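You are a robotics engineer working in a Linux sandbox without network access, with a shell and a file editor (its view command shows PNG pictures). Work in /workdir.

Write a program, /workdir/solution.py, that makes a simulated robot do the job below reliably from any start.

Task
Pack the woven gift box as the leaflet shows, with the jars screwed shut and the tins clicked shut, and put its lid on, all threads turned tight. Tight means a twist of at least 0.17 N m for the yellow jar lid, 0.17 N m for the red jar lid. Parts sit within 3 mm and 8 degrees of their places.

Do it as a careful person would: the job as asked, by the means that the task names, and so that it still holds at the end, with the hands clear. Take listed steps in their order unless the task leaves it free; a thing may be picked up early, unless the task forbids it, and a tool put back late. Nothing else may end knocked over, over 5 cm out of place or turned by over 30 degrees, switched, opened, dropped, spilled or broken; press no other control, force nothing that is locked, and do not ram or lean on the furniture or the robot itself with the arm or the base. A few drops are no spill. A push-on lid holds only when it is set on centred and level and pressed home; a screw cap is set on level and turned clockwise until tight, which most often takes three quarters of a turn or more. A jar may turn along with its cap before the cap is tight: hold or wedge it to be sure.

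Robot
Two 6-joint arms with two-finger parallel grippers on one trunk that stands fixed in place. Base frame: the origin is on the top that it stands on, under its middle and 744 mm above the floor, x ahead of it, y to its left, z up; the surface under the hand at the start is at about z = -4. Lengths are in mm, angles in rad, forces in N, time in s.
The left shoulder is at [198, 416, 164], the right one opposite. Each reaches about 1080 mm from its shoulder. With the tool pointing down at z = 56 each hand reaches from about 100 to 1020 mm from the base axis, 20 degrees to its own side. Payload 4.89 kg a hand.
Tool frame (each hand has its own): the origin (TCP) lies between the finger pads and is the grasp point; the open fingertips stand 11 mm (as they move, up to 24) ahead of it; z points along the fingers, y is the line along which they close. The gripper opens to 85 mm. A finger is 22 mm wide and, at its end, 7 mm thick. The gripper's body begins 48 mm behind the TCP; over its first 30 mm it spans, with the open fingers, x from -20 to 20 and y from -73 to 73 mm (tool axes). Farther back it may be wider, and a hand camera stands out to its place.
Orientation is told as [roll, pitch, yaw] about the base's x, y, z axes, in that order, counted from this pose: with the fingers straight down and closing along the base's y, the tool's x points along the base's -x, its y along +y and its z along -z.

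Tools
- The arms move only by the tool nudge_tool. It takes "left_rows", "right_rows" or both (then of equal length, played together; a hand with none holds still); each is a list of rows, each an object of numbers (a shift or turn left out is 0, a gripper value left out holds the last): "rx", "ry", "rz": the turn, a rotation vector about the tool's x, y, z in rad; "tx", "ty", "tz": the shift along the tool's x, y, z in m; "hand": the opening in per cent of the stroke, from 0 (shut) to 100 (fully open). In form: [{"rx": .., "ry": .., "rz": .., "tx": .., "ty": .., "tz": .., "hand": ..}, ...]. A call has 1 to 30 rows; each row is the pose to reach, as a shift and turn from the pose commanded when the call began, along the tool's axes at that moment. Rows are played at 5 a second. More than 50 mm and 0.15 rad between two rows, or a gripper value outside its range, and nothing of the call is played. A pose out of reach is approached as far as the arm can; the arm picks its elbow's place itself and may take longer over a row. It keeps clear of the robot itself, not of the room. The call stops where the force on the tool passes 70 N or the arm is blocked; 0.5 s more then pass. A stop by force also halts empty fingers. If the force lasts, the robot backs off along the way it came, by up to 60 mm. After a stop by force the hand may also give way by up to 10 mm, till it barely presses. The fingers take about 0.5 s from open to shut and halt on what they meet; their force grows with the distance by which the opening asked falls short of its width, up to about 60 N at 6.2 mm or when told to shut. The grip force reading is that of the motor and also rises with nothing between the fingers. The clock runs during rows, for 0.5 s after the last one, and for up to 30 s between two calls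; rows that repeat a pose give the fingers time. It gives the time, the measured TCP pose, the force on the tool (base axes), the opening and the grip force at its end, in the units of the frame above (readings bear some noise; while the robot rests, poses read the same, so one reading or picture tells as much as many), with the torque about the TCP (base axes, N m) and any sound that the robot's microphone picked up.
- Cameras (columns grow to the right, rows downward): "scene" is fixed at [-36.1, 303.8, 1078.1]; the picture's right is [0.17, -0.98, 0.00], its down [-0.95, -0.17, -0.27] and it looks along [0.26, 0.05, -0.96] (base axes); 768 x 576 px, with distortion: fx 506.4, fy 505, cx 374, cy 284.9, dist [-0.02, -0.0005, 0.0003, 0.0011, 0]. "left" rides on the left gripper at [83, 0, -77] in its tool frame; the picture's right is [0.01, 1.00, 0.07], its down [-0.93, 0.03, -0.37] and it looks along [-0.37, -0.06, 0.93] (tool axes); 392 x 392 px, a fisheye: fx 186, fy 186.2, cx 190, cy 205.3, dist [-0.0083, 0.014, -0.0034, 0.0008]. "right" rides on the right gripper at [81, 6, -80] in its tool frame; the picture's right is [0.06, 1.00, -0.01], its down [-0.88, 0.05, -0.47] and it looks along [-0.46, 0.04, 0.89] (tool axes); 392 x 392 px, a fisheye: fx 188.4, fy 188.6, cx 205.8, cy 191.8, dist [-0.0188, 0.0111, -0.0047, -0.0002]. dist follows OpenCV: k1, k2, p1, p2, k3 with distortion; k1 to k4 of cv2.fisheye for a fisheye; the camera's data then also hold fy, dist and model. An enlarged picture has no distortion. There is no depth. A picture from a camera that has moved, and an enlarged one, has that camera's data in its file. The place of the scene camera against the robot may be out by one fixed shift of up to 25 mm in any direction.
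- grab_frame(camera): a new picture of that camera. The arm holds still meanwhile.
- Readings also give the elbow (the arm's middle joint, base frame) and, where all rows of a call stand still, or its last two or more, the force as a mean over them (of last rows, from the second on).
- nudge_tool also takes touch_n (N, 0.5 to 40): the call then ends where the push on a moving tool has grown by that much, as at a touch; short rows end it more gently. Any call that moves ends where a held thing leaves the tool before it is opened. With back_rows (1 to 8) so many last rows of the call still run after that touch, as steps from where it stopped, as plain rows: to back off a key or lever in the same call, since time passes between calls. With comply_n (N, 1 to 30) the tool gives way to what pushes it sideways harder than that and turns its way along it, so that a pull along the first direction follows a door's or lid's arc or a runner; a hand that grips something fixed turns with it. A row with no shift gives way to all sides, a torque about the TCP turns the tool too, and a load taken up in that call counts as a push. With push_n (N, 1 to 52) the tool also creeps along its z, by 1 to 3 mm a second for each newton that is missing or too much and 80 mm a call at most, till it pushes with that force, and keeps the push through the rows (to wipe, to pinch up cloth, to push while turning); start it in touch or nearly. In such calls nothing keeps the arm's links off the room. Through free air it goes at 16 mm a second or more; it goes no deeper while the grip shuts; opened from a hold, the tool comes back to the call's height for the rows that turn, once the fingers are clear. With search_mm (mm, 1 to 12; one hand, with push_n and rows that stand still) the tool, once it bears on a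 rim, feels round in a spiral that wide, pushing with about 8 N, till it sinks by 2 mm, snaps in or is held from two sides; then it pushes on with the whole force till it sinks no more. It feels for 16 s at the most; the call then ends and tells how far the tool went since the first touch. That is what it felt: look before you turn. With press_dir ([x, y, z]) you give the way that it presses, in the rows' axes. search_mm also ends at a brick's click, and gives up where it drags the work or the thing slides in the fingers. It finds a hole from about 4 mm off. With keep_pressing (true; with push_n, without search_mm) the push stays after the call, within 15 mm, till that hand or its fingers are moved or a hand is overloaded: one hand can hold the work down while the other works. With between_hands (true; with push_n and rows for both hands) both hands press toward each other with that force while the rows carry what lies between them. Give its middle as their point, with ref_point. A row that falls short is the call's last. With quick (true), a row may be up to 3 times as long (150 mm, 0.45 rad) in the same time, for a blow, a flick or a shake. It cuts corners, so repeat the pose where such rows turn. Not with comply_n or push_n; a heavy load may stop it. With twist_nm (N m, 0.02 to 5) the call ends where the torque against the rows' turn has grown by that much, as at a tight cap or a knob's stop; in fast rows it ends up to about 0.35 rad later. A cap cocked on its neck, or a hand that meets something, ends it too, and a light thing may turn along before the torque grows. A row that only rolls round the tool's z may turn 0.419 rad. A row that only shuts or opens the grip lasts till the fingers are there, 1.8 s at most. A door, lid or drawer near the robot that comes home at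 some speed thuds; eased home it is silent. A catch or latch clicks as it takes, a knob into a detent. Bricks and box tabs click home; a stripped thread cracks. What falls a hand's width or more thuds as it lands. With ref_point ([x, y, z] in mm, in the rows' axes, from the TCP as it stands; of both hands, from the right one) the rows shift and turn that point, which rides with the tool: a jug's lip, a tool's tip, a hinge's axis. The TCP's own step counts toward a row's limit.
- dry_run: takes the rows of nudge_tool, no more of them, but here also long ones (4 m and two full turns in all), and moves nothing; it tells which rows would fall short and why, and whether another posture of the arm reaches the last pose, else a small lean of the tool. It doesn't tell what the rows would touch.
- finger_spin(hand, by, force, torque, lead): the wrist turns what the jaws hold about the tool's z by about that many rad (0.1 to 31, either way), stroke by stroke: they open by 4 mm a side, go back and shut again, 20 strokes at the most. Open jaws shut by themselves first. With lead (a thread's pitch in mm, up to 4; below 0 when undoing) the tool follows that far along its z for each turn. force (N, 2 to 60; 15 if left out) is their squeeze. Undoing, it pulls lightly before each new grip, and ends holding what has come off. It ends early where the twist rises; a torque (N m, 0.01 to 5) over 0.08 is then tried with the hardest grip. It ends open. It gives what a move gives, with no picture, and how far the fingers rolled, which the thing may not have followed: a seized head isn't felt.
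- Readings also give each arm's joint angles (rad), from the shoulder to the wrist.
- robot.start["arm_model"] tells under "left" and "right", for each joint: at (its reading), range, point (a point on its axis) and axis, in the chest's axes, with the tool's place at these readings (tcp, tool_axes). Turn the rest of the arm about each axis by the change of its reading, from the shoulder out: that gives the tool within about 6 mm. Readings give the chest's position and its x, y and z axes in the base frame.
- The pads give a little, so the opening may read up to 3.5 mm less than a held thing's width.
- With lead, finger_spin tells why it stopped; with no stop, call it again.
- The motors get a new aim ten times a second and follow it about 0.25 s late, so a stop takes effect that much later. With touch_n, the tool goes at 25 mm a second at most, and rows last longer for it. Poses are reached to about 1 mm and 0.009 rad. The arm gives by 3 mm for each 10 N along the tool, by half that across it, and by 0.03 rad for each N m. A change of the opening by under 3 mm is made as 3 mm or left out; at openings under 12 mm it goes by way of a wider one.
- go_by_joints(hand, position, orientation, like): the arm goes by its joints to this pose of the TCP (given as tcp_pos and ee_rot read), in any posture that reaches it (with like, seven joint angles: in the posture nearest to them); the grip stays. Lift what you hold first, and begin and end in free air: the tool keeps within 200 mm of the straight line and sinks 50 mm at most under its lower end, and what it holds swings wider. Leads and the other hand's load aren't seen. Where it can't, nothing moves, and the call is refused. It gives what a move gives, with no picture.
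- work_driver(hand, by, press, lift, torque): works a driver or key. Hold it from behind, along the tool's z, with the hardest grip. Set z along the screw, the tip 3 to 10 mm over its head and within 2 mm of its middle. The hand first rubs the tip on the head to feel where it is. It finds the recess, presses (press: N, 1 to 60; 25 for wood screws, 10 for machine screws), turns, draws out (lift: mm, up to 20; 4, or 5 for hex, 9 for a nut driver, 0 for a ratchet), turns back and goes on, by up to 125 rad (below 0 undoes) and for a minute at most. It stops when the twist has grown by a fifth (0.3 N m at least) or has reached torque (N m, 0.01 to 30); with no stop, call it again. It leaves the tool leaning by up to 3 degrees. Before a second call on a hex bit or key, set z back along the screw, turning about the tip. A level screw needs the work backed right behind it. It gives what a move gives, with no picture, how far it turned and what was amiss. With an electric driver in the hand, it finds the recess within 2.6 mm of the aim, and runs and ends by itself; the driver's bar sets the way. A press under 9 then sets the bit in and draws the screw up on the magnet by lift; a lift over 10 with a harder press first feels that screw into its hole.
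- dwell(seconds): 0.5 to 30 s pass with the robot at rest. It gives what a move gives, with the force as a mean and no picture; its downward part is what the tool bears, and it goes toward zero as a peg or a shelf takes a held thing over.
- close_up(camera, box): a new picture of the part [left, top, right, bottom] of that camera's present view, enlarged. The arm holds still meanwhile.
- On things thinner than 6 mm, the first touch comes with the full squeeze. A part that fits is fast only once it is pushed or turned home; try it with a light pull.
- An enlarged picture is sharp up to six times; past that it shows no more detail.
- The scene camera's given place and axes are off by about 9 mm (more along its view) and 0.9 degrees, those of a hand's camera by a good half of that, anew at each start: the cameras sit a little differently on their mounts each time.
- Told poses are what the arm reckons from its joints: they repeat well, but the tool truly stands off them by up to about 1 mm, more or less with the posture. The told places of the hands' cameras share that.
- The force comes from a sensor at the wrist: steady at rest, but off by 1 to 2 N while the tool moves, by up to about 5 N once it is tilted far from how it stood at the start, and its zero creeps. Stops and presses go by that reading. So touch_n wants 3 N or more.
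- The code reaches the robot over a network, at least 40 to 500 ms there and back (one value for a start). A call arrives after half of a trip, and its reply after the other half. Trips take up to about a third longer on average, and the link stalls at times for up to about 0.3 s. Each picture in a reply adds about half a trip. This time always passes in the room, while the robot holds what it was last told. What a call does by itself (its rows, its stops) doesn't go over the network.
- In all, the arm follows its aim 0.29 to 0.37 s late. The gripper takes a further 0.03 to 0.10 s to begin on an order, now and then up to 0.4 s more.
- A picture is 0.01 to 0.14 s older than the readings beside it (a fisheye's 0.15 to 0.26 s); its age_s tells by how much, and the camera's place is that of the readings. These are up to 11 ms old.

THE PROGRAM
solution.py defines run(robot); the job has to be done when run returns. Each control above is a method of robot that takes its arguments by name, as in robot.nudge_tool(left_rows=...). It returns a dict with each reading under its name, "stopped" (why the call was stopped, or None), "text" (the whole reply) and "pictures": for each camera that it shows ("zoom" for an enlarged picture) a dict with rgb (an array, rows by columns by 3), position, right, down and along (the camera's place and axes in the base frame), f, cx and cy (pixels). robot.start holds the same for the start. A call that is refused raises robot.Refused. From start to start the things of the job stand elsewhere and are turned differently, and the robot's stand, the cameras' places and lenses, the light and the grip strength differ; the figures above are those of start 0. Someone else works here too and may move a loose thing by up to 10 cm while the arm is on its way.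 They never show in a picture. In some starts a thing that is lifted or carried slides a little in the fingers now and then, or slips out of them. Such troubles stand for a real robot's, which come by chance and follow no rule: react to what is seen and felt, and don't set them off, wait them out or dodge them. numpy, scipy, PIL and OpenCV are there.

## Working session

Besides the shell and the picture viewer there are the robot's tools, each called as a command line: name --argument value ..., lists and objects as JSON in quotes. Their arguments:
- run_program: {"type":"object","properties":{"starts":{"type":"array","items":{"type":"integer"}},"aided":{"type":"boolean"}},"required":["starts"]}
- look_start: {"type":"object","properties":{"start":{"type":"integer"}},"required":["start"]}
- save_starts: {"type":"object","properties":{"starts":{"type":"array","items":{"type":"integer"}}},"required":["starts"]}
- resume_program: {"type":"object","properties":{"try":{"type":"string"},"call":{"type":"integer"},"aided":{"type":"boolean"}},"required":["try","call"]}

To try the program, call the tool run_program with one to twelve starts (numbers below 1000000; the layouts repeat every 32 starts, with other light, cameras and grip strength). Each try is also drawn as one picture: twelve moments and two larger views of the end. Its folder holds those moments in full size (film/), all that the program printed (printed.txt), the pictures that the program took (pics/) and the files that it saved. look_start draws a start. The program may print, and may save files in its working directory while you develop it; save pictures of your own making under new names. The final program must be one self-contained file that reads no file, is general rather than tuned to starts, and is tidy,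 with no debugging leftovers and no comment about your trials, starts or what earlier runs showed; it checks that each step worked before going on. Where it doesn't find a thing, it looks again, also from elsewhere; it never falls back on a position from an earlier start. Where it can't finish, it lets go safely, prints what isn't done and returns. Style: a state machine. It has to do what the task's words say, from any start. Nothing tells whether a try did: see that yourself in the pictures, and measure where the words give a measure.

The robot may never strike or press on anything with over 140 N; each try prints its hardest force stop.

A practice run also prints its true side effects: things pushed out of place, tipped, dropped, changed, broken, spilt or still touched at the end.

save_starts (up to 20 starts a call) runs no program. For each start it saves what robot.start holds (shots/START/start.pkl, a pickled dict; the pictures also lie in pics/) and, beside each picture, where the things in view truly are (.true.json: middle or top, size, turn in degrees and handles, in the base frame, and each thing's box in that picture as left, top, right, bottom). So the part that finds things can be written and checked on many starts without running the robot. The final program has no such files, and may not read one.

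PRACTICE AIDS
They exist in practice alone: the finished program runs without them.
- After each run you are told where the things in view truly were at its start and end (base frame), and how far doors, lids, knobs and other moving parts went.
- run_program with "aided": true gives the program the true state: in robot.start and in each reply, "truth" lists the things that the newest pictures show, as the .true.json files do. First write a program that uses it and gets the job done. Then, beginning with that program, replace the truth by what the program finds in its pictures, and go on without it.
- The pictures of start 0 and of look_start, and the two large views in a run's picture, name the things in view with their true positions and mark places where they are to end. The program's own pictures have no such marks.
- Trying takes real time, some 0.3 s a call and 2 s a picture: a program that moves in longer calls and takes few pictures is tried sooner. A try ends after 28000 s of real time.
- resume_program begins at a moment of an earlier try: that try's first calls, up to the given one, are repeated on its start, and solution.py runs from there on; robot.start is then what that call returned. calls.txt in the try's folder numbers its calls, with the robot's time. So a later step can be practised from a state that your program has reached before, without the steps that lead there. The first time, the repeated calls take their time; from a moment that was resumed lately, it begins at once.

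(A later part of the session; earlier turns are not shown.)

View /workdir/v/m0.png

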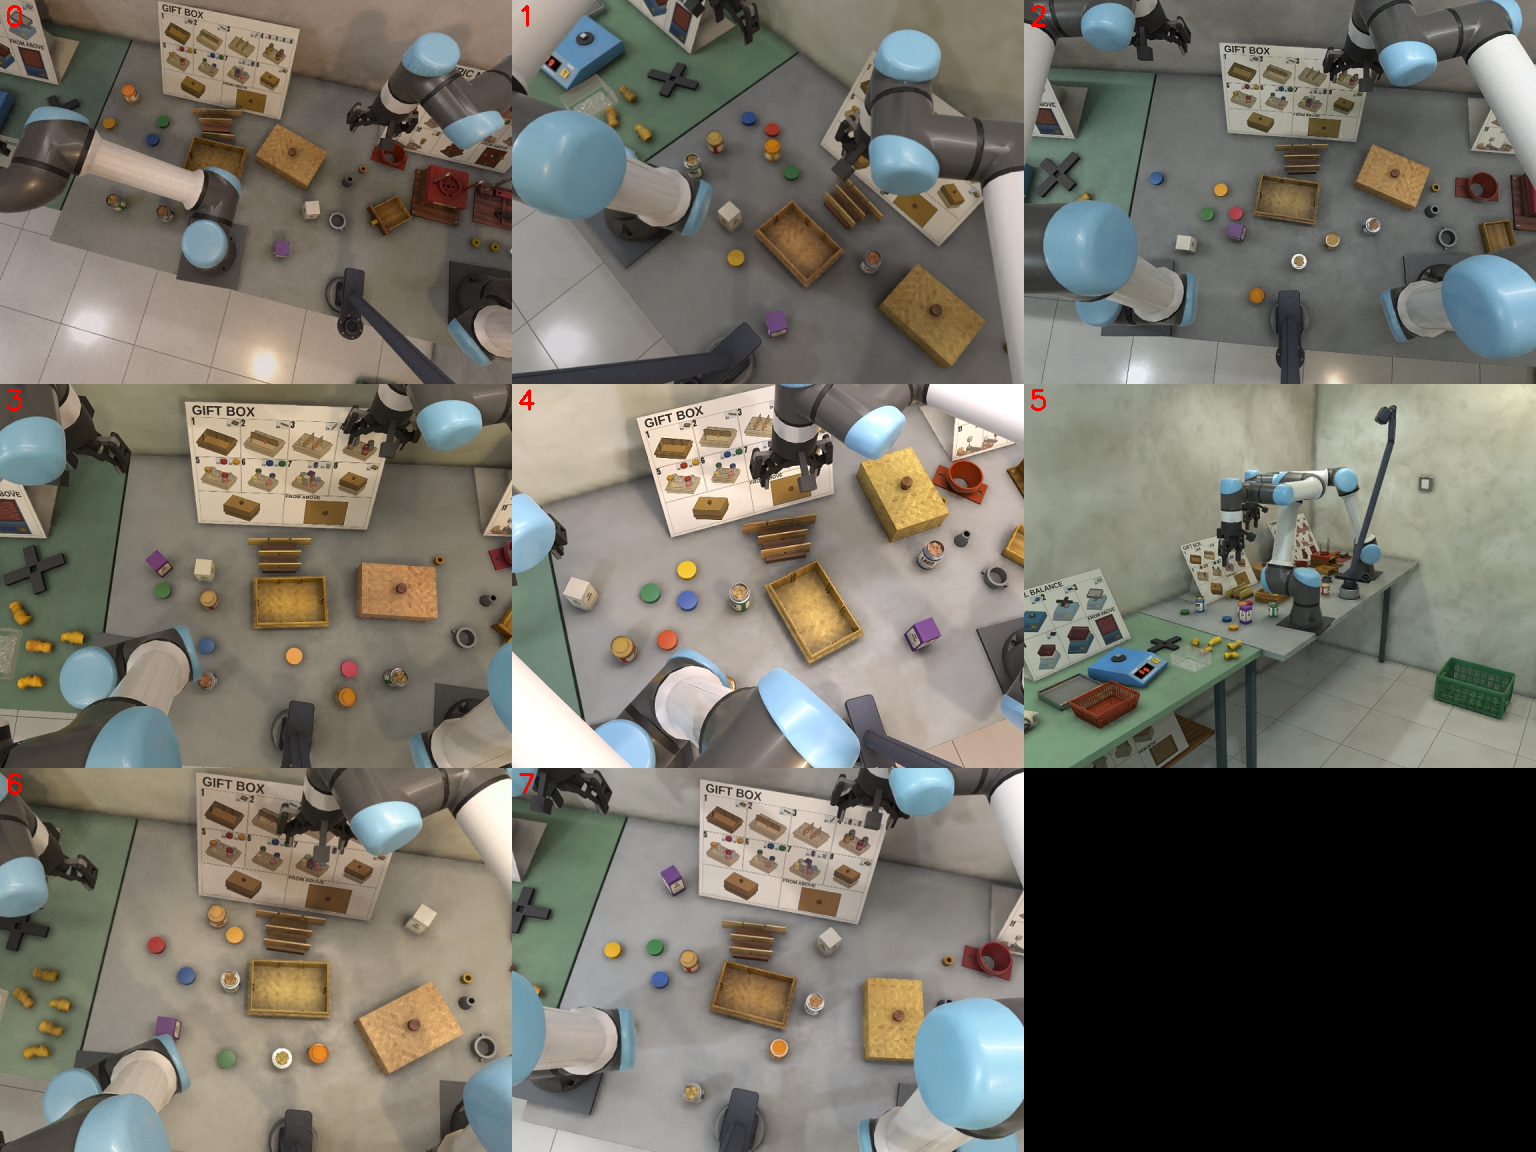

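View /workdir/v/m1.png

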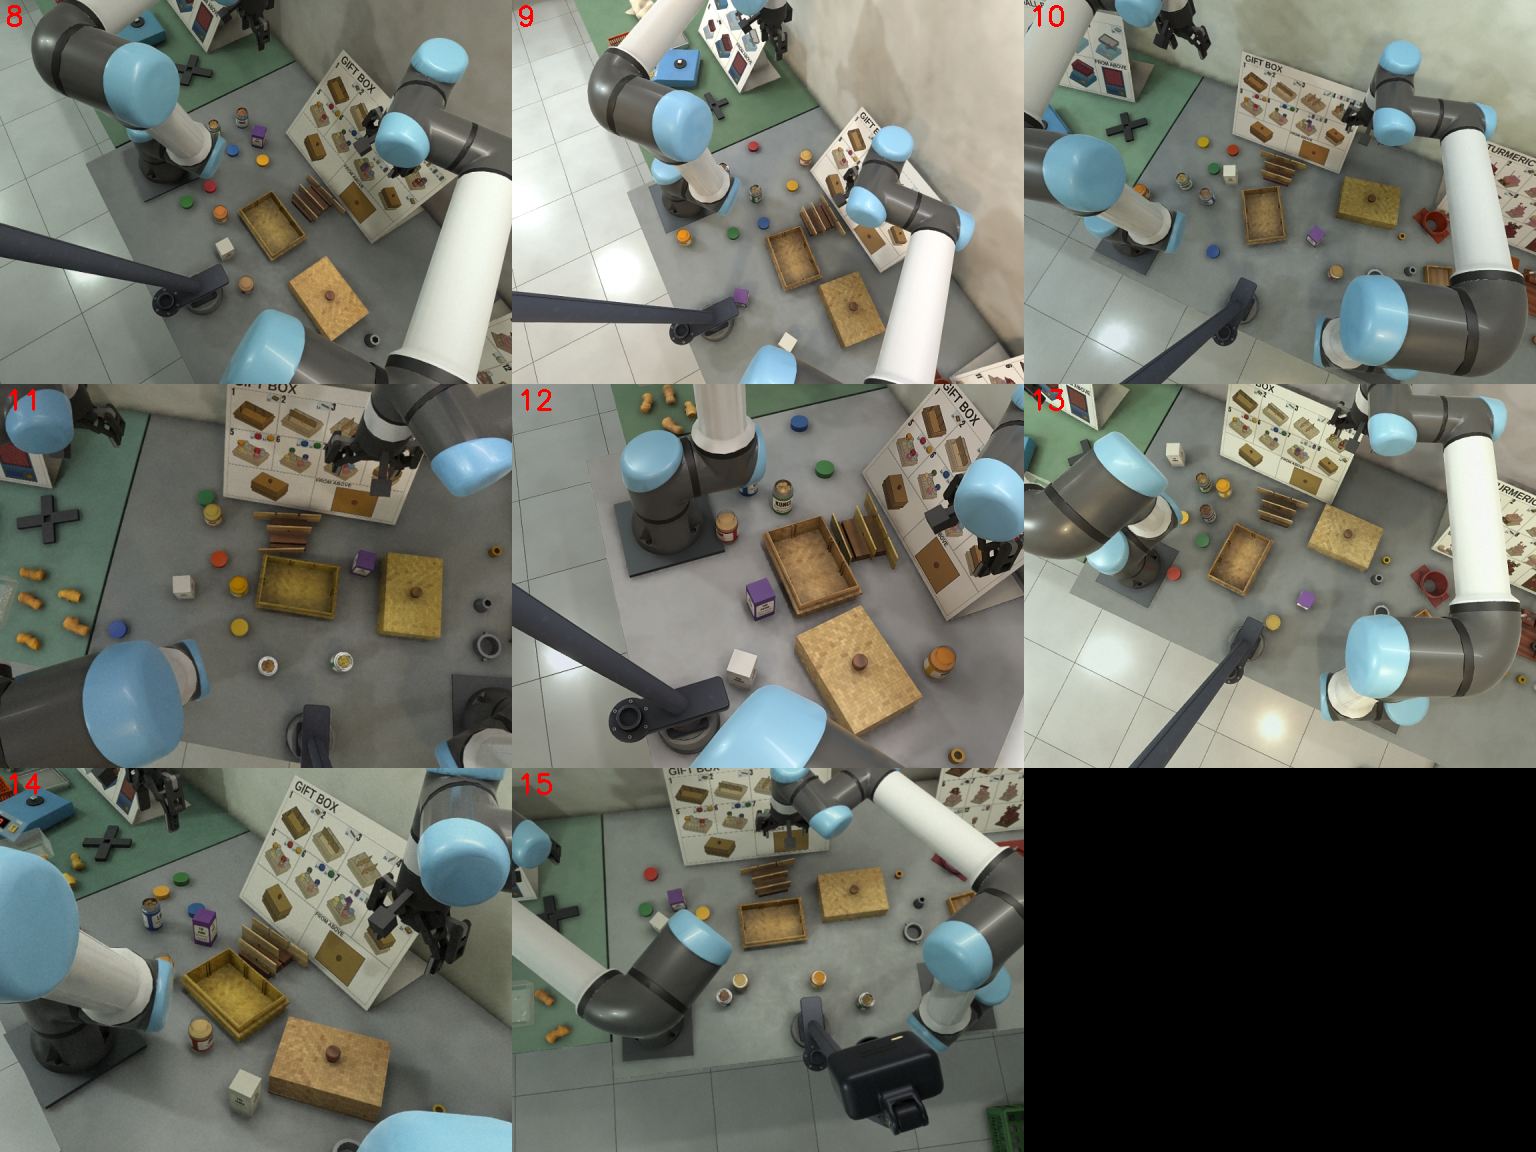

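View /workdir/v/m2.png

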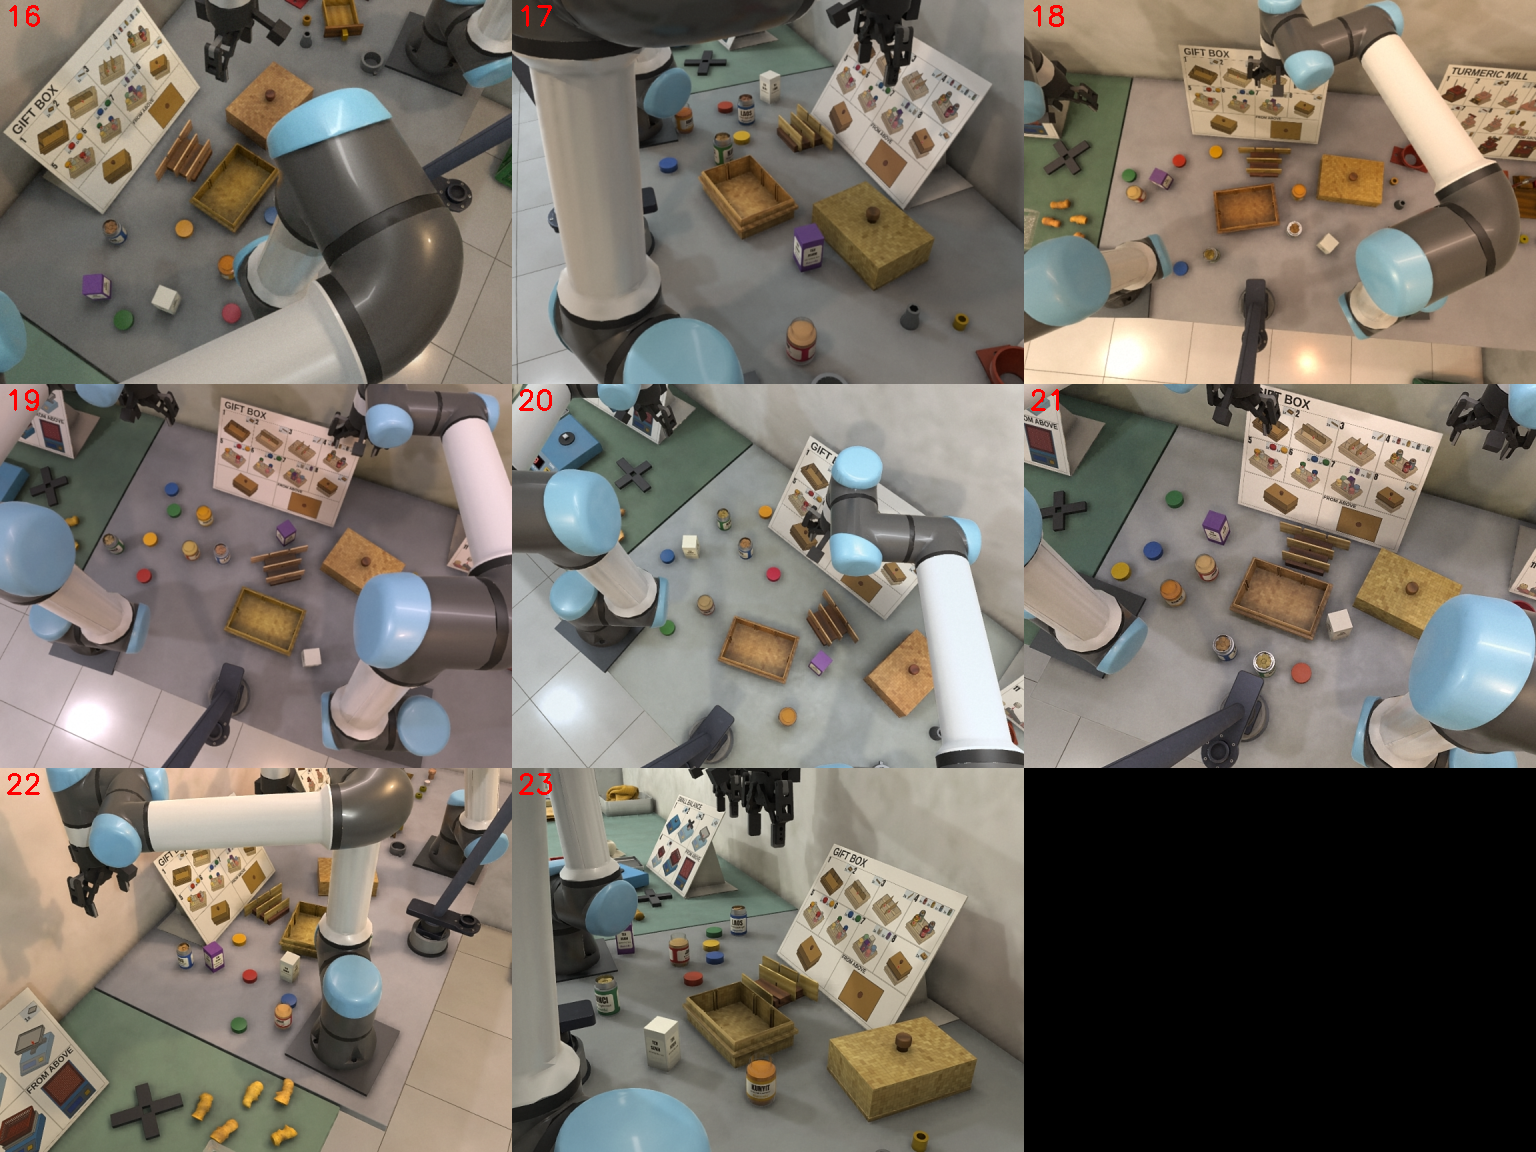

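View /workdir/v/m3.png

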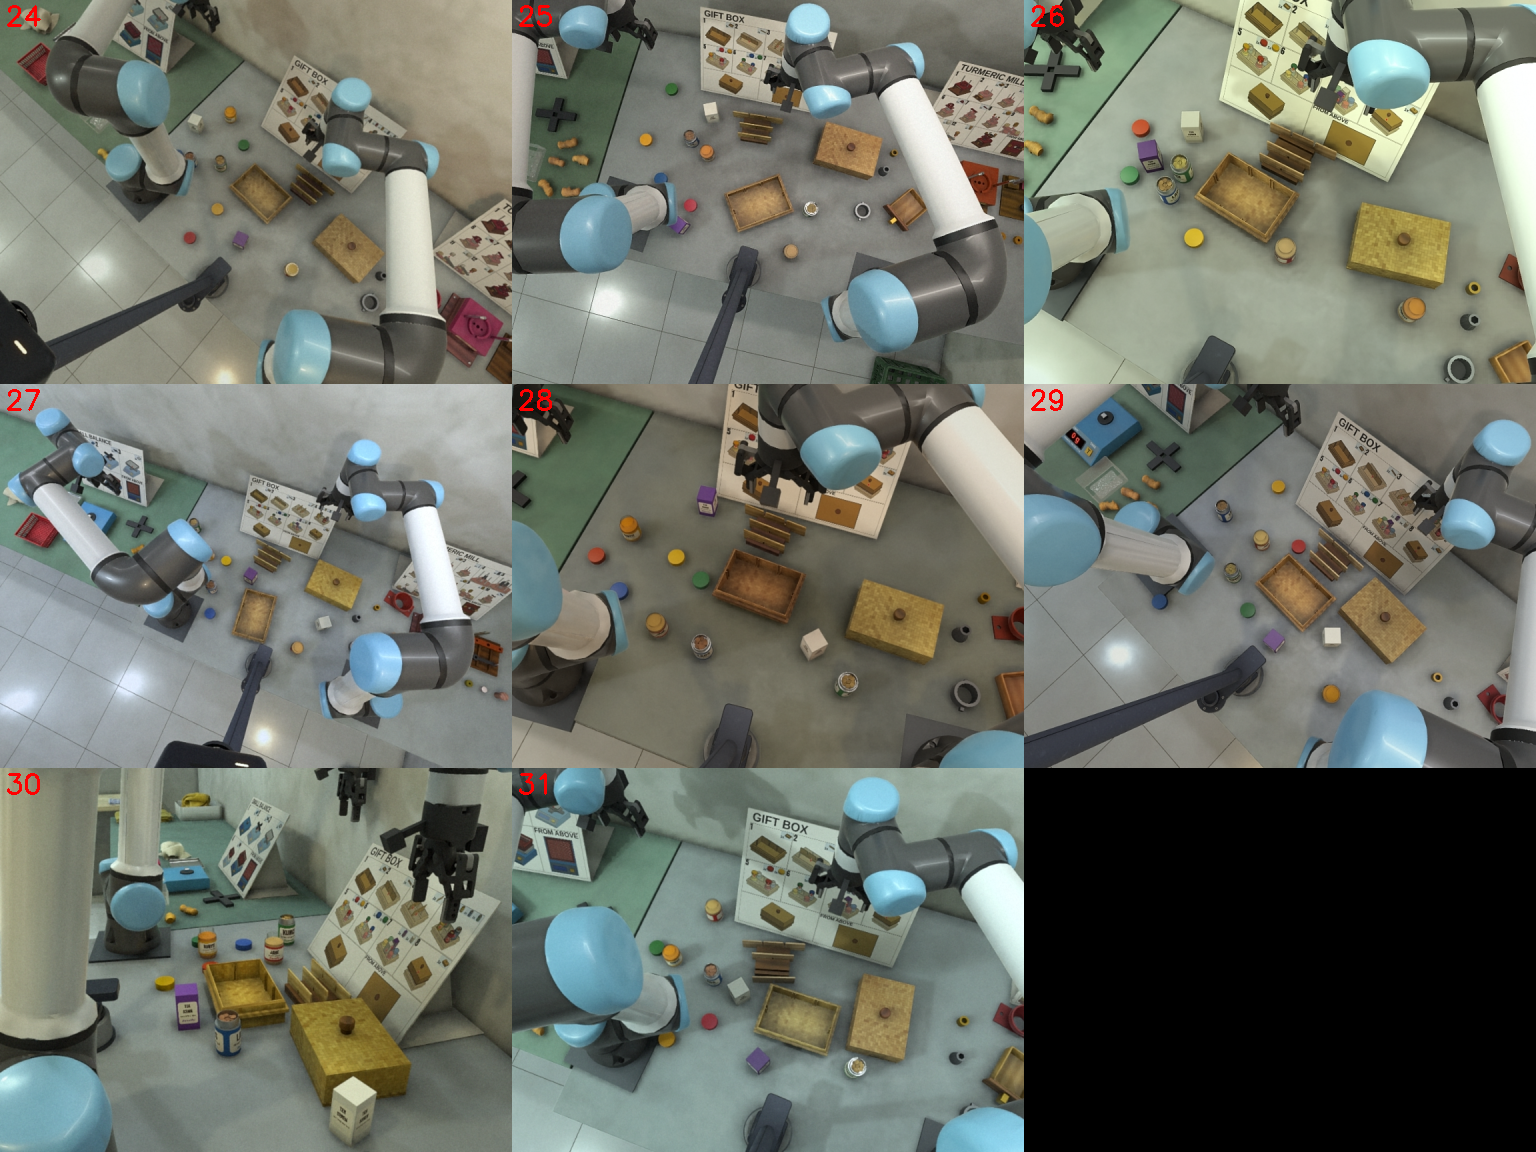

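```bash
cd /workdir && cat > solution.py <<'EOF'
import numpy as np, pickle
def run(robot):
    print(robot.start.keys())
    for box in ([232,0,452,190],[240,15,345,95],[335,35,440,115],[240,55,345,135],[325,70,430,150],[270,150,380,270]):
        r=robot.close_up(camera='scene',box=box)
        print(r['text'],{k:(v if k!='rgb' else v.shape) for k,v in r['pictures']['zoom'].items()})
    r=robot.close_up(camera='right',box=[310,100,390,230])
    print(r['text'],{k:(v if k!='rgb' else v.shape) for k,v in r['pictures']['zoom'].items()})
    print(r.keys())
    print(r.get('truth'))
EOF
```

```text
(no output)
```

run_program --starts '[0]' --aided true

```text
start 0: the program ran to its end; ended at 4 s after 7 calls; force stops 0; side effects: none; picture: runs/004_start0/film.png
truly, at the start (base frame, mm): woven gift box middle [352.0, 468.0, 22.0], turned -94.0 degrees; woven lid middle [409.0, 223.0, 40.0], turned -113.0 degrees; long divider middle [532.0, 500.0, 23.0], turned 97.0 degrees; short divider middle [446.0, 476.0, 18.0], turned 94.0 degrees; short divider middle [497.0, 496.0, 23.0], turned 97.0 degrees; yellow turmeric jar middle [551.0, 818.0, 33.0], turned -80.0 degrees; red ginger jar middle [205.0, 407.0, 33.0], turned -174.0 degrees; green fingerroot tin middle [157.0, 753.0, 33.0], turned 148.0 degrees; blue galangal tin middle [149.0, 588.0, 33.0], turned 19.0 degrees; purple tea carton middle [100.0, 210.0, 35.0], turned 96.0 degrees; white tea carton middle [238.0, 136.0, 35.0], turned 104.0 degrees; yellow jar lid middle [434.0, 870.0, 4.0], turned -114.0 degrees; red jar lid middle [233.0, 615.0, 4.0], turned 148.0 degrees; green tin lid middle [474.0, 683.0, 4.0], turned -93.0 degrees; blue tin lid middle [400.0, 703.0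, 4.0], turned 153.0 degrees; rhizome middle [226.0, 1008.0, 8.0], turned 79.0 degrees
truly, at the end (base frame, mm): woven gift box middle [352.0, 468.0, 22.0], turned -94.0 degrees; woven lid middle [409.0, 223.0, 40.0], turned -113.0 degrees; long divider middle [532.0, 500.0, 23.0], turned 97.0 degrees; short divider middle [446.0, 476.0, 18.0], turned 94.0 degrees; short divider middle [497.0, 496.0, 23.0], turned 97.0 degrees; yellow turmeric jar middle [551.0, 818.0, 33.0], turned -80.0 degrees; red ginger jar middle [205.0, 407.0, 33.0], turned -174.0 degrees; green fingerroot tin middle [157.0, 753.0, 33.0], turned 148.0 degrees; blue galangal tin middle [149.0, 588.0, 33.0], turned 19.0 degrees; purple tea carton middle [100.0, 210.0, 35.0], turned 96.0 degrees; white tea carton middle [238.0, 136.0, 35.0], turned 104.0 degrees; yellow jar lid middle [434.0, 870.0, 4.0], turned -114.0 degrees; red jar lid middle [233.0, 615.0, 4.0], turned 148.0 degrees; green tin lid middle [474.0, 683.0, 4.0], turned -93.0 degrees; blue tin lid middle [400.0, 703.0, 4.0], turned 153.0 degrees; rhizome middle [226.0, 1008.0, 8.0], turned 79.0 degrees
0.8845, 0.0456, 0.4644]), 'along': array([ 0.4632,  0.0355, -0.8856]), 'f': 321.4, 'cx': -194.1, 'cy': 287.8, 'age_s': 0.206, 'rgb': (392, 392, 3)}
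dict_keys(['stopped', 'text', '1.71 times; it has an f, cx and cy of its own', 'truth', 'pictures'])
[{'name': 'woven gift box', 'centre': [352.0, 468.0, 22.0], 'size': [195.0, 136.0, 52.0], 'yaw': -94.0, 'tilt': 0, 'foot_top_z': [-4.0, 48.0]}, {'name': 'woven lid', 'centre': [409.0, 223.0, 40.0], 'size': [196.0, 137.0, 87.0], 'yaw': -113.0, 'tilt': 0, 'foot_top_z': [-4.0, 83.0]}, {'name': 'long divider', 'centre': [532.0, 500.0, 23.0], 'size': [172.0, 3.0, 44.0], 'yaw': 97.0, 'tilt': 0, 'foot_top_z': [1.0, 45.0]}, {'name': 'short divider', 'centre': [446.0, 476.0, 18.0], 'size': [113.0, 3.0, 44.0], 'yaw': 94.0, 'tilt': 0, 'foot_top_z': [-4.0, 40.0]}, {'name': 'short divider', 'centre': [497.0, 496.0, 23.0], 'size': [113.0, 3.0, 44.0], 'yaw': 97.0, 'tilt': 0, 'foot_top_z': [1.0, 45.0]}, {'name': 'yellow turmeric jar', 'centre': [551.0, 818.0, 33.0], 'size': [46.0, 46.0, 75.0], 'yaw': -80.0, 'tilt': 0, 'foot_top_z': [-4.0, 71.0]}, {'name': 'red ginger jar', 'centre': [205.0, 407.0, 33.0], 'size': [46.0, 46.0, 75.0], 'yaw': -174.0, 'tilt': 0, 'foot_top_z': [-4.0, 71.0]}, {'name': 'green fingerroot tin', 'centre': [157.0, 753.0, 33.0], 'size': [44.0, 44.0, 75.0], 'yaw': 148.0, 'tilt': 0, 'foot_top_z': [-4.0, 71.0]}, {'name': 'blue galangal tin', 'centre': [149.0, 588.0, 33.0], 'size': [44.0, 44.0, 75.0], 'yaw': 19.0, 'tilt': 0, 'foot_top_z': [-4.0, 71.0]}, {'name': 'purple tea carton', 'centre': [100.0, 210.0, 35.0], 'size': [41.0, 41.0, 78.0], 'yaw': 96.0, 'tilt': 0, 'foot_top_z': [-4.0, 74.0]}, {'name': 'white tea carton', 'centre': [238.0, 136.0, 35.0], 'size': [41.0, 41.0, 78.0], 'yaw': 104.0, 'tilt': 0, 'foot_top_z': [-4.0, 74.0]}, {'name': 'yellow jar lid', 'centre': [434.0, 870.0, 4.0], 'size': [42.0, 42.0, 16.0], 'yaw': -114.0, 'tilt': 0, 'foot_top_z': [-4.0, 12.0]},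 {'name': 'red jar lid', 'centre': [233.0, 615.0, 4.0], 'size': [42.0, 42.0, 16.0], 'yaw': 148.0, 'tilt': 0, 'foot_top_z': [-4.0, 12.0]}, {'name': 'green tin lid', 'centre': [474.0, 683.0, 4.0], 'size': [44.0, 44.0, 16.0], 'yaw': -93.0, 'tilt': 0, 'foot_top_z': [-4.0, 12.0]}, {'name': 'blue tin lid', 'centre': [400.0, 703.0, 4.0], 'size': [44.0, 44.0, 16.0], 'yaw': 153.0, 'tilt': 0, 'foot_top_z': [-4.0, 12.0]}, {'name': 'rhizome', 'centre': [226.0, 1008.0, 8.0], 'size': [57.0, 33.0, 25.0], 'yaw': 79.0, 'tilt': 24, 'foot_top_z': [-12.0, 28.0]}]
```

```bash
cd /workdir && ls -R runs/004_start0; cat runs/004_start0/calls.txt; cut -c1-600 runs/004_start0/printed.txt | head -8
```

```text
runs/004_start0:
calls.txt
film
film.png
pics
printed.txt
solution.py

runs/004_start0/film:
00_0s.png
01_0s.png
02_0s.png
03_0s.png
04_0s.png
05_0s.png
06_4s.png
07_4s.png
08_4s.png
09_4s.png
10_4s.png
11_4s.png

runs/004_start0/pics:
000_left.json
000_left.png
000_right.json
000_right.png
000_scene.json
000_scene.png
001_zoom.json
001_zoom.png
002_zoom.json
002_zoom.png
003_zoom.json
003_zoom.png
004_zoom.json
004_zoom.png
005_zoom.json
005_zoom.png
006_zoom.json
006_zoom.png
007_zoom.json
007_zoom.png
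1 0.2 s close_up
2 0.7 s close_up
3 1.2 s close_up
4 1.8 s close_up
5 2.4 s close_up
6 2.9 s close_up
7 3.5 s close_up
dict_keys(['stopped', 'text', 'clock', 'left_tcp_pos', 'left_ee_rot', 'left_contact_force', 'left_ft_torque', 'left_grip_width', 'left_gripper_force', 'left_joint angles', 'left_elbow', 'right_tcp_pos', 'right_ee_rot', 'right_contact_force', 'right_ft_torque', 'right_grip_width', 'right_gripper_force', 'right_joint angles', 'right_elbow', 'chest position', 'chest axes', 'truth', 'pictures', 'arm_model'])
2.98 times; it has an f, cx and cy of its own {'position': array([ -36.1,  303.8, 1078.1]), 'right': array([ 0.1734, -0.9848,  0.    ]), 'down': array([-0.9491, -0.1671, -0.2671]), 'along': array([ 0.2631,  0.0463, -0.9637]), 'f': 1510.5, 'cx': 481.1, 'cy': 860.0, 'age_s': 0.016, 'rgb': (576, 768, 3)}
7.04 times; it has an f, cx and cy of its own {'position': array([ -36.1,  303.8, 1078.1]), 'right': array([ 0.1734, -0.9848,  0.    ]), 'down': array([-0.9491, -0.1671, -0.2671]), 'along': array([ 0.2631,  0.0463, -0.9637]), 'f': 3563.2, 'cx': 962.5, 'cy': 1920.5, 'age_s': 0.046, 'rgb': (576, 768, 3)}
7.09 times; it has an f, cx and cy of its own {'position': array([ -36.1,  303.8, 1078.1]), 'right': array([ 0.1734, -0.9848,  0.    ]), 'down': array([-0.9491, -0.1671, -0.2671]), 'along': array([ 0.2631,  0.0463, -0.9637]), 'f': 3589.0, 'cx': 288.7, 'cy': 1786.4, 'age_s': 0.034, 'rgb': (576, 768, 3)}
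7.07 times; it has an f, cx and cy of its own {'position': array([ -36.1,  303.8, 1078.1]), 'right': array([ 0.1734, -0.9848,  0.    ]), 'down': array([-0.9491, -0.1671, -0.2671]), 'along': array([ 0.2631,  0.0463, -0.9637]), 'f': 3581.7, 'cx': 964.4, 'cy': 1641.5, 'age_s': 0.028, 'rgb': (576, 768, 3)}
7.12 times; it has an f, cx and cy of its own {'position': array([ -36.1,  303.8, 1078.1]), 'right': array([ 0.1734, -0.9848,  0.    ]), 'down': array([-0.9491, -0.1671, -0.2671]), 'along': array([ 0.2631,  0.0463, -0.9637]), 'f': 3604.0, 'cx': 359.9, 'cy': 1540.3, 'age_s': 0.032, 'rgb': (576, 768, 3)}
4.77 times; it has an f, cx and cy of its own {'position': array([ -36.1,  303.8, 1078.1]), 'right': array([ 0.1734, -0.9848,  0.    ]), 'down': array([-0.9491, -0.1671, -0.2671]), 'along': array([ 0.2631,  0.0463, -0.9637]), 'f': 2415.2, 'cx': 618.5, 'cy': 647.0, 'age_s': 0.039, 'rgb': (576, 768, 3)}
1.71 times; it has an f, cx and cy of its own {'position': array([302.8,  62.9, 416.2]), 'right': array([-0.0568,  0.9983,  0.0103]), 'down': array([0.8845, 0.0456, 0.4644]), 'along': array([ 0.4632,  0.0355, -0.8856]), 'f': 321.4, 'cx': -194.1, 'cy': 287.8, 'age_s': 0.206, 'rgb': (392, 392, 3)}
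```

View /workdir/runs/004_start0/film.png

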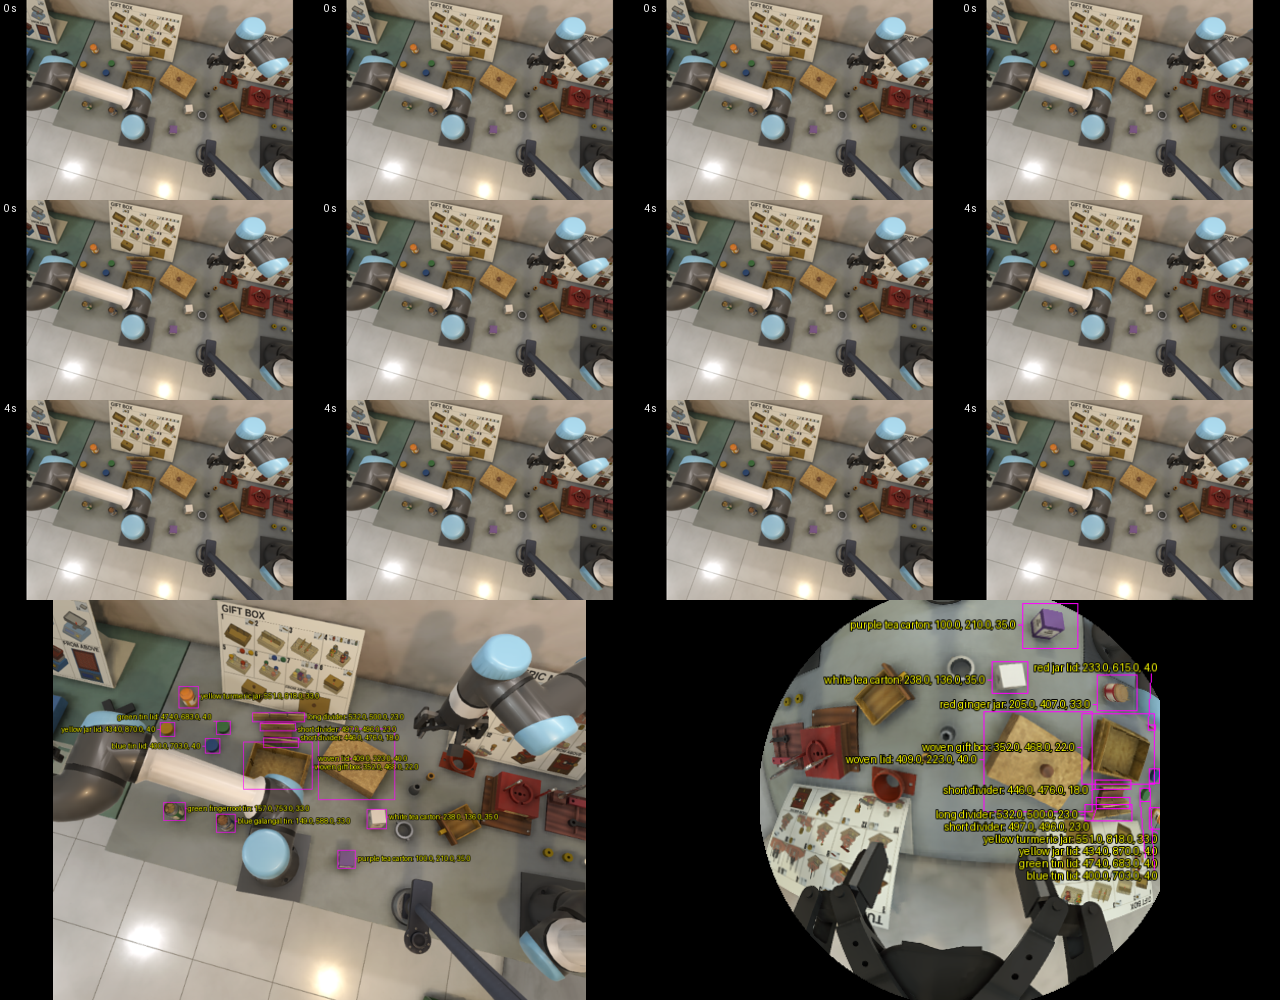

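```bash
cd /workdir && cat > dev/tile.py <<'EOF'
import sys, cv2, numpy as np
# usage: tile.py out cols size files...
out=sys.argv[1]; cols=int(sys.argv[2]); w=int(sys.argv[3]); fs=sys.argv[4:]
ims=[]
for f in fs:
    im=cv2.imread(f); h=int(im.shape[0]*w/im.shape[1])
    im=cv2.resize(im,(w,h),interpolation=cv2.INTER_AREA if w<im.shape[1] else cv2.INTER_CUBIC)
    cv2.putText(im,'/'.join(f.split('/')[1::2])[-34:],(3,12),0,0.4,(0,255,255),1)
    ims.append(im)
H=max(i.shape[0] for i in ims)
ims=[np.pad(i,((0,H-i.shape[0]),(0,0),(0,0))) for i in ims]
while len(ims)%cols: ims.append(np.zeros_like(ims[0]))
cv2.imwrite(out,np.vstack([np.hstack(ims[i:i+cols]) for i in range(0,len(ims),cols)]))
EOF
python3 dev/tile.py v/a.png 2 768 runs/004_start0/pics/00[2-5]_zoom.png
```

```text
(no output)
```

View /workdir/v/a.png

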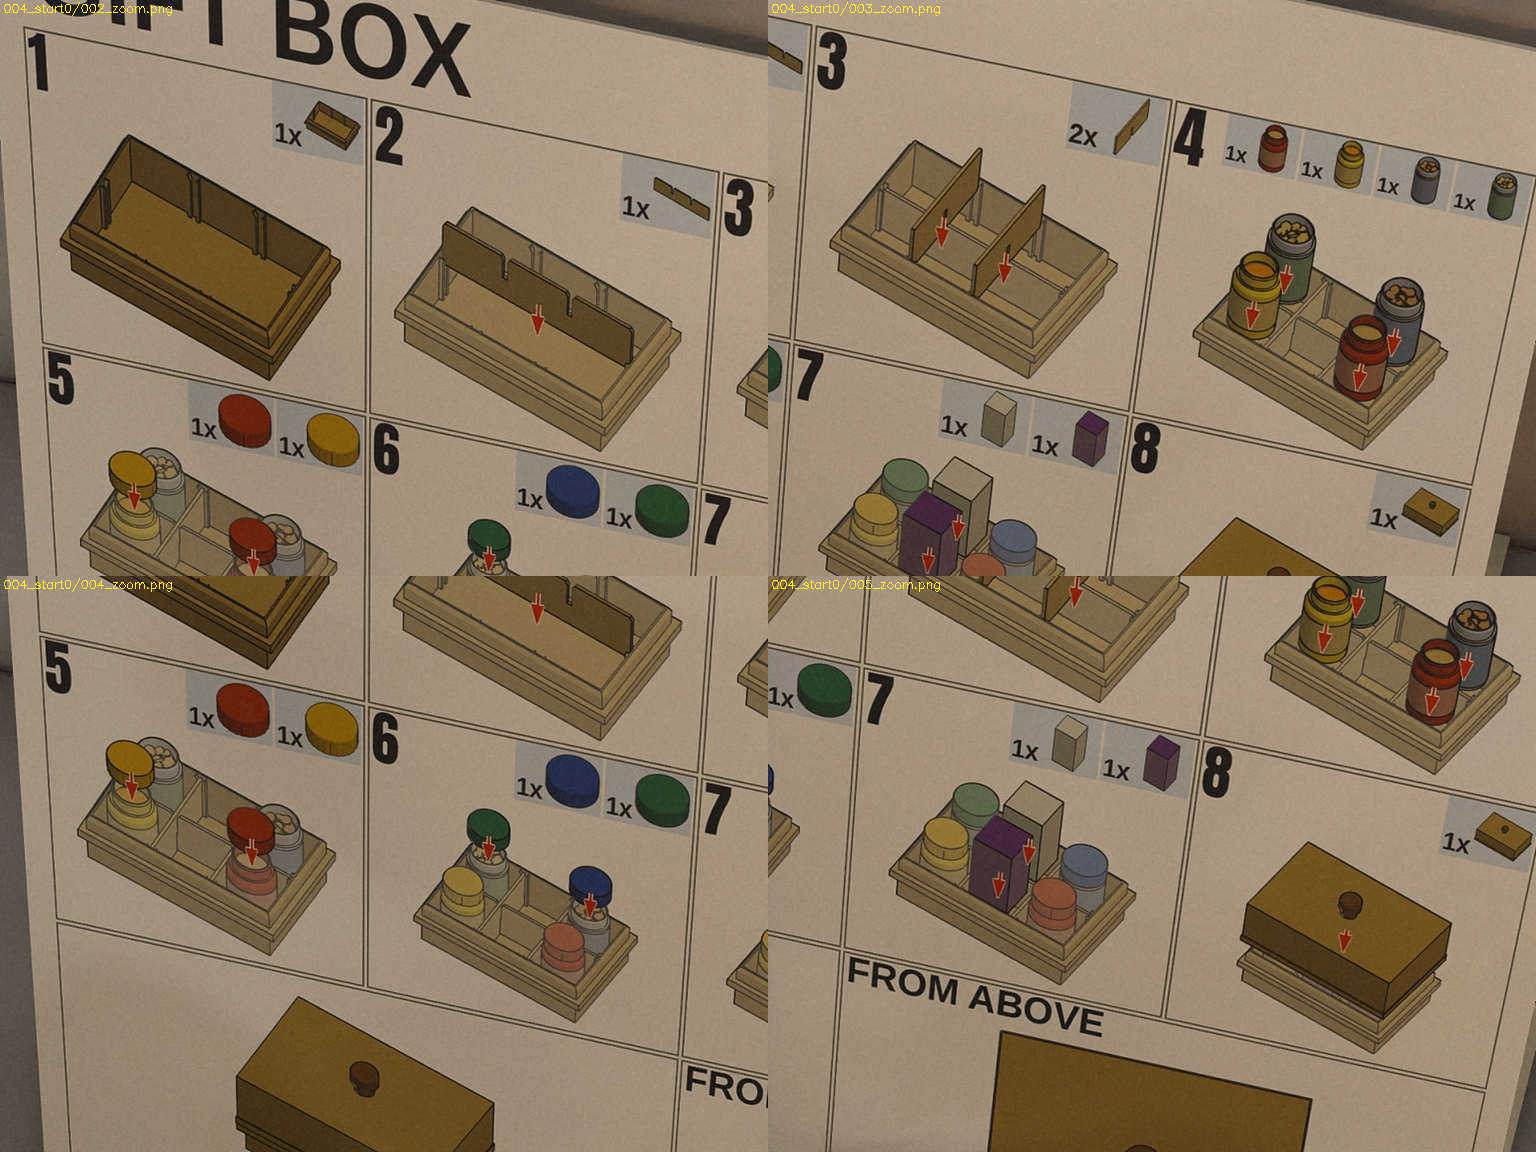

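```bash
cd /workdir && cat > dev/layouts.py <<'EOF'
import json,pickle,numpy as np,cv2
def things(s):
    T={}
    for c in ['scene','left','right']:
        for t in json.load(open(f'/workdir/shots/{s}/pics/000_{c}.true.json'))['things']:
            T.setdefault((t['name'],tuple(t.get('centre',t.get('top')))),t)
    return list(T.values())
if __name__=='__main__':
    from collections import Counter
    C=Counter()
    ims=[]
    for s in range(32):
        T=things(s)
        im=np.full((190,380,3),255,np.uint8)
        P=lambda x,y:(int((950-y)/4),int((700-x)/4))
        for b in (420,-420):
            cv2.circle(im,P(60,b),75//4,(150,150,150),-1); cv2.circle(im,P(60,b),850//4,(200,200,200),1);cv2.circle(im,P(60,b),250//4,(200,200,200),1)
        cv2.circle(im,P(0,0),50//4,(0,0,0),-1)
        for t in T:
            C[t['name']]+=1
            n=t['name']
            col=(0,200,230) if 'yellow' in n else (0,0,255) if 'red' in n else (0,160,0) if 'green' in n else (255,0,0) if 'blue' in n else (160,0,160) if 'purple' in n else (100,100,100) if 'white' in n else (30,100,160) if 'woven' in n or 'divid' in n else (0,0,0)
            c=t['centre'];sz=t['size'];a=np.radians(t['yaw'])
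            if 'jar' in n or 'tin' in n: cv2.circle(im,P(*c[:2]),int(sz[0]/8),col,1 if 'lid' in n else -1)
            else:
                pts=[P(c[0]+i*sz[0]/2*np.cos(a)-j*sz[1]/2*np.sin(a),c[1]+i*sz[0]/2*np.sin(a)+j*sz[1]/2*np.cos(a)) for i,j in((1,1),(1,-1),(-1,-1),(-1,1))]
                cv2.polylines(im,[np.array(pts)],True,col,1)
                if n=='woven lid': cv2.circle(im,P(*c[:2]),3,col,-1)
            if t['tilt']>1 and n!='rhizome': print(s,t)
        cv2.putText(im,str(s),(5,15),0,0.5,(0,0,0),1); cv2.rectangle(im,(0,0),(379,189),(0,0,0),1)
        ims.append(im)
    print(C)
    cv2.imwrite('v/a.png',np.vstack([np.hstack(ims[i:i+4]) for i in range(0,32,4)]))
EOF
python3 dev/layouts.py
```

```text
Traceback (most recent call last):
  File "/workdir/dev/layouts.py", line 23, in <module>
    c=t['centre'];sz=t['size'];a=np.radians(t['yaw'])
                     ~^^^^^^^^
KeyError: 'size'
```

View /workdir/v/a.png

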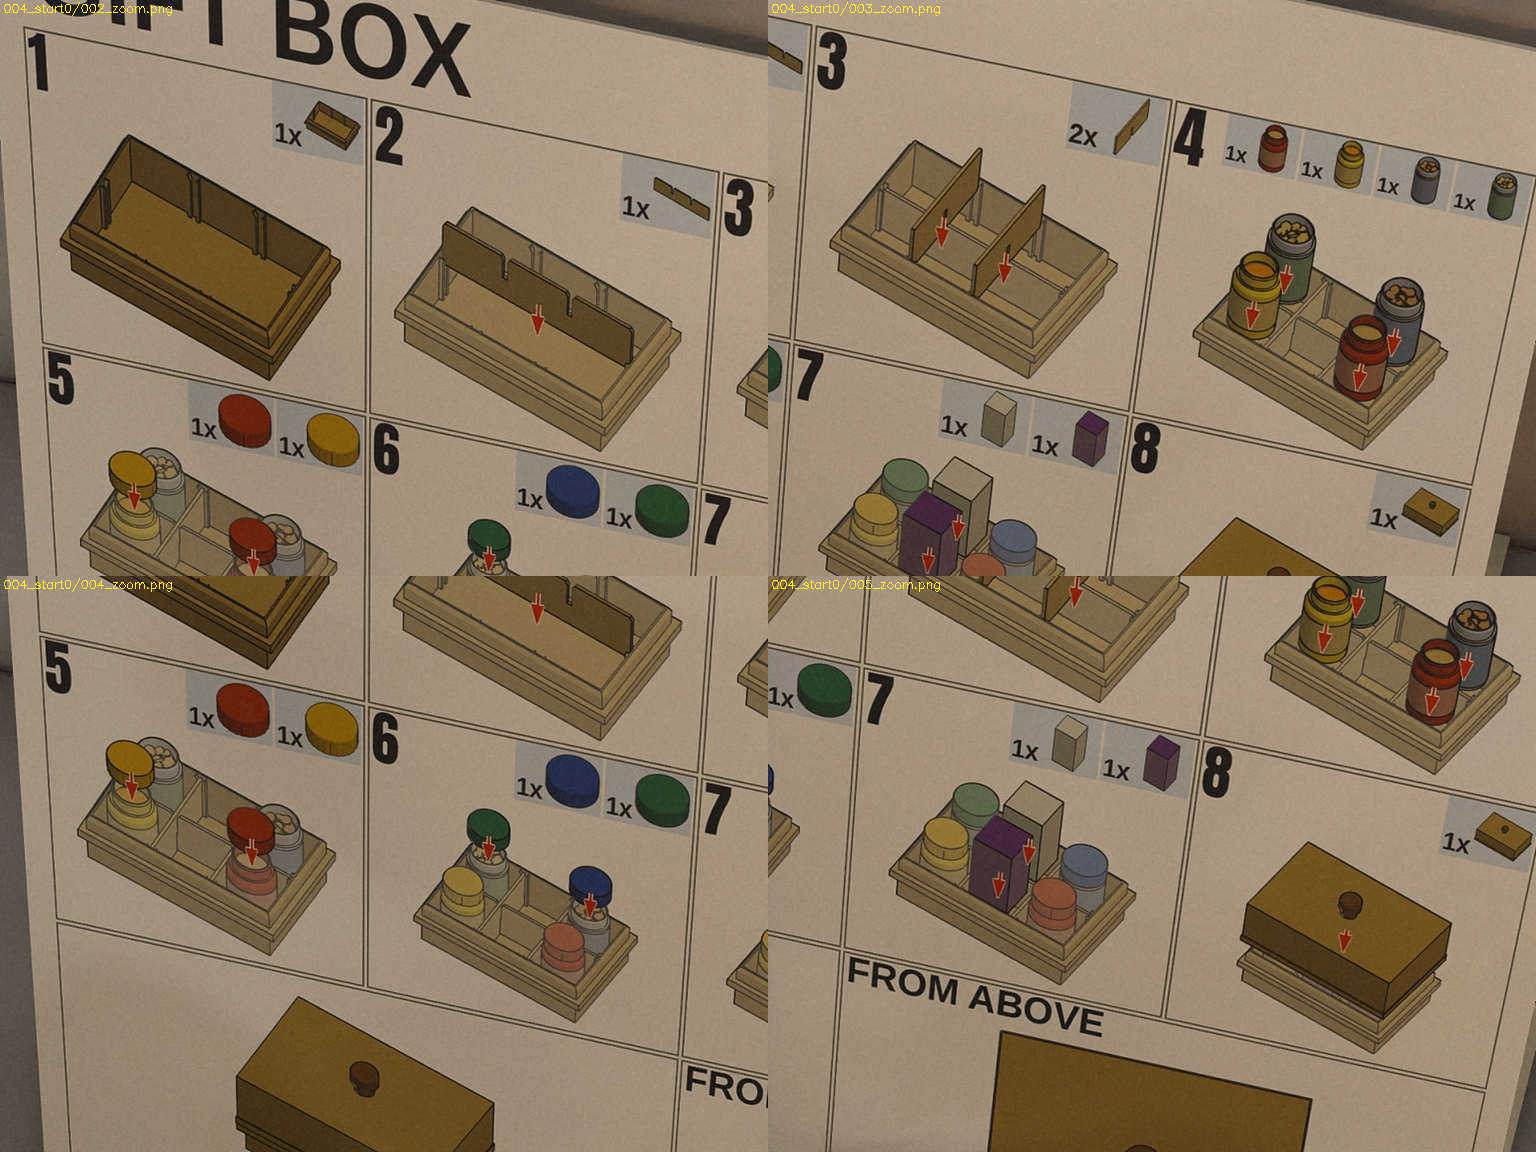

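```bash
cd /workdir && sed -i "s/^            c=t\['centre'\];sz/            if 'size' not in t: print(s,t); continue\n            c=t['centre'];sz/" dev/layouts.py && python3 dev/layouts.py | cut -c1-700 | tail -22
```

```text
12 {'name': 'pouch', 'centre': [144.0, 939.0, 10.0], 'corners': [[86.0, 981.0, -9.0], [87.0, 896.0, -9.0], [202.0, 897.0, -9.0], [201.0, 982.0, 15.0]], 'top_z': 39.0, 'box': [176, -41, 255, 5]}
Counter({'short divider': 64, 'woven gift box': 32, 'woven lid': 32, 'long divider': 32, 'yellow turmeric jar': 32, 'red ginger jar': 32, 'green fingerroot tin': 32, 'blue galangal tin': 32, 'purple tea carton': 32, 'white tea carton': 32, 'yellow jar lid': 32, 'red jar lid': 32, 'green tin lid': 32, 'blue tin lid': 32, 'leaflet': 24, 'rhizome': 4, 'slotted holder': 2, 'pouch': 1, 'brass collar': 1})
```

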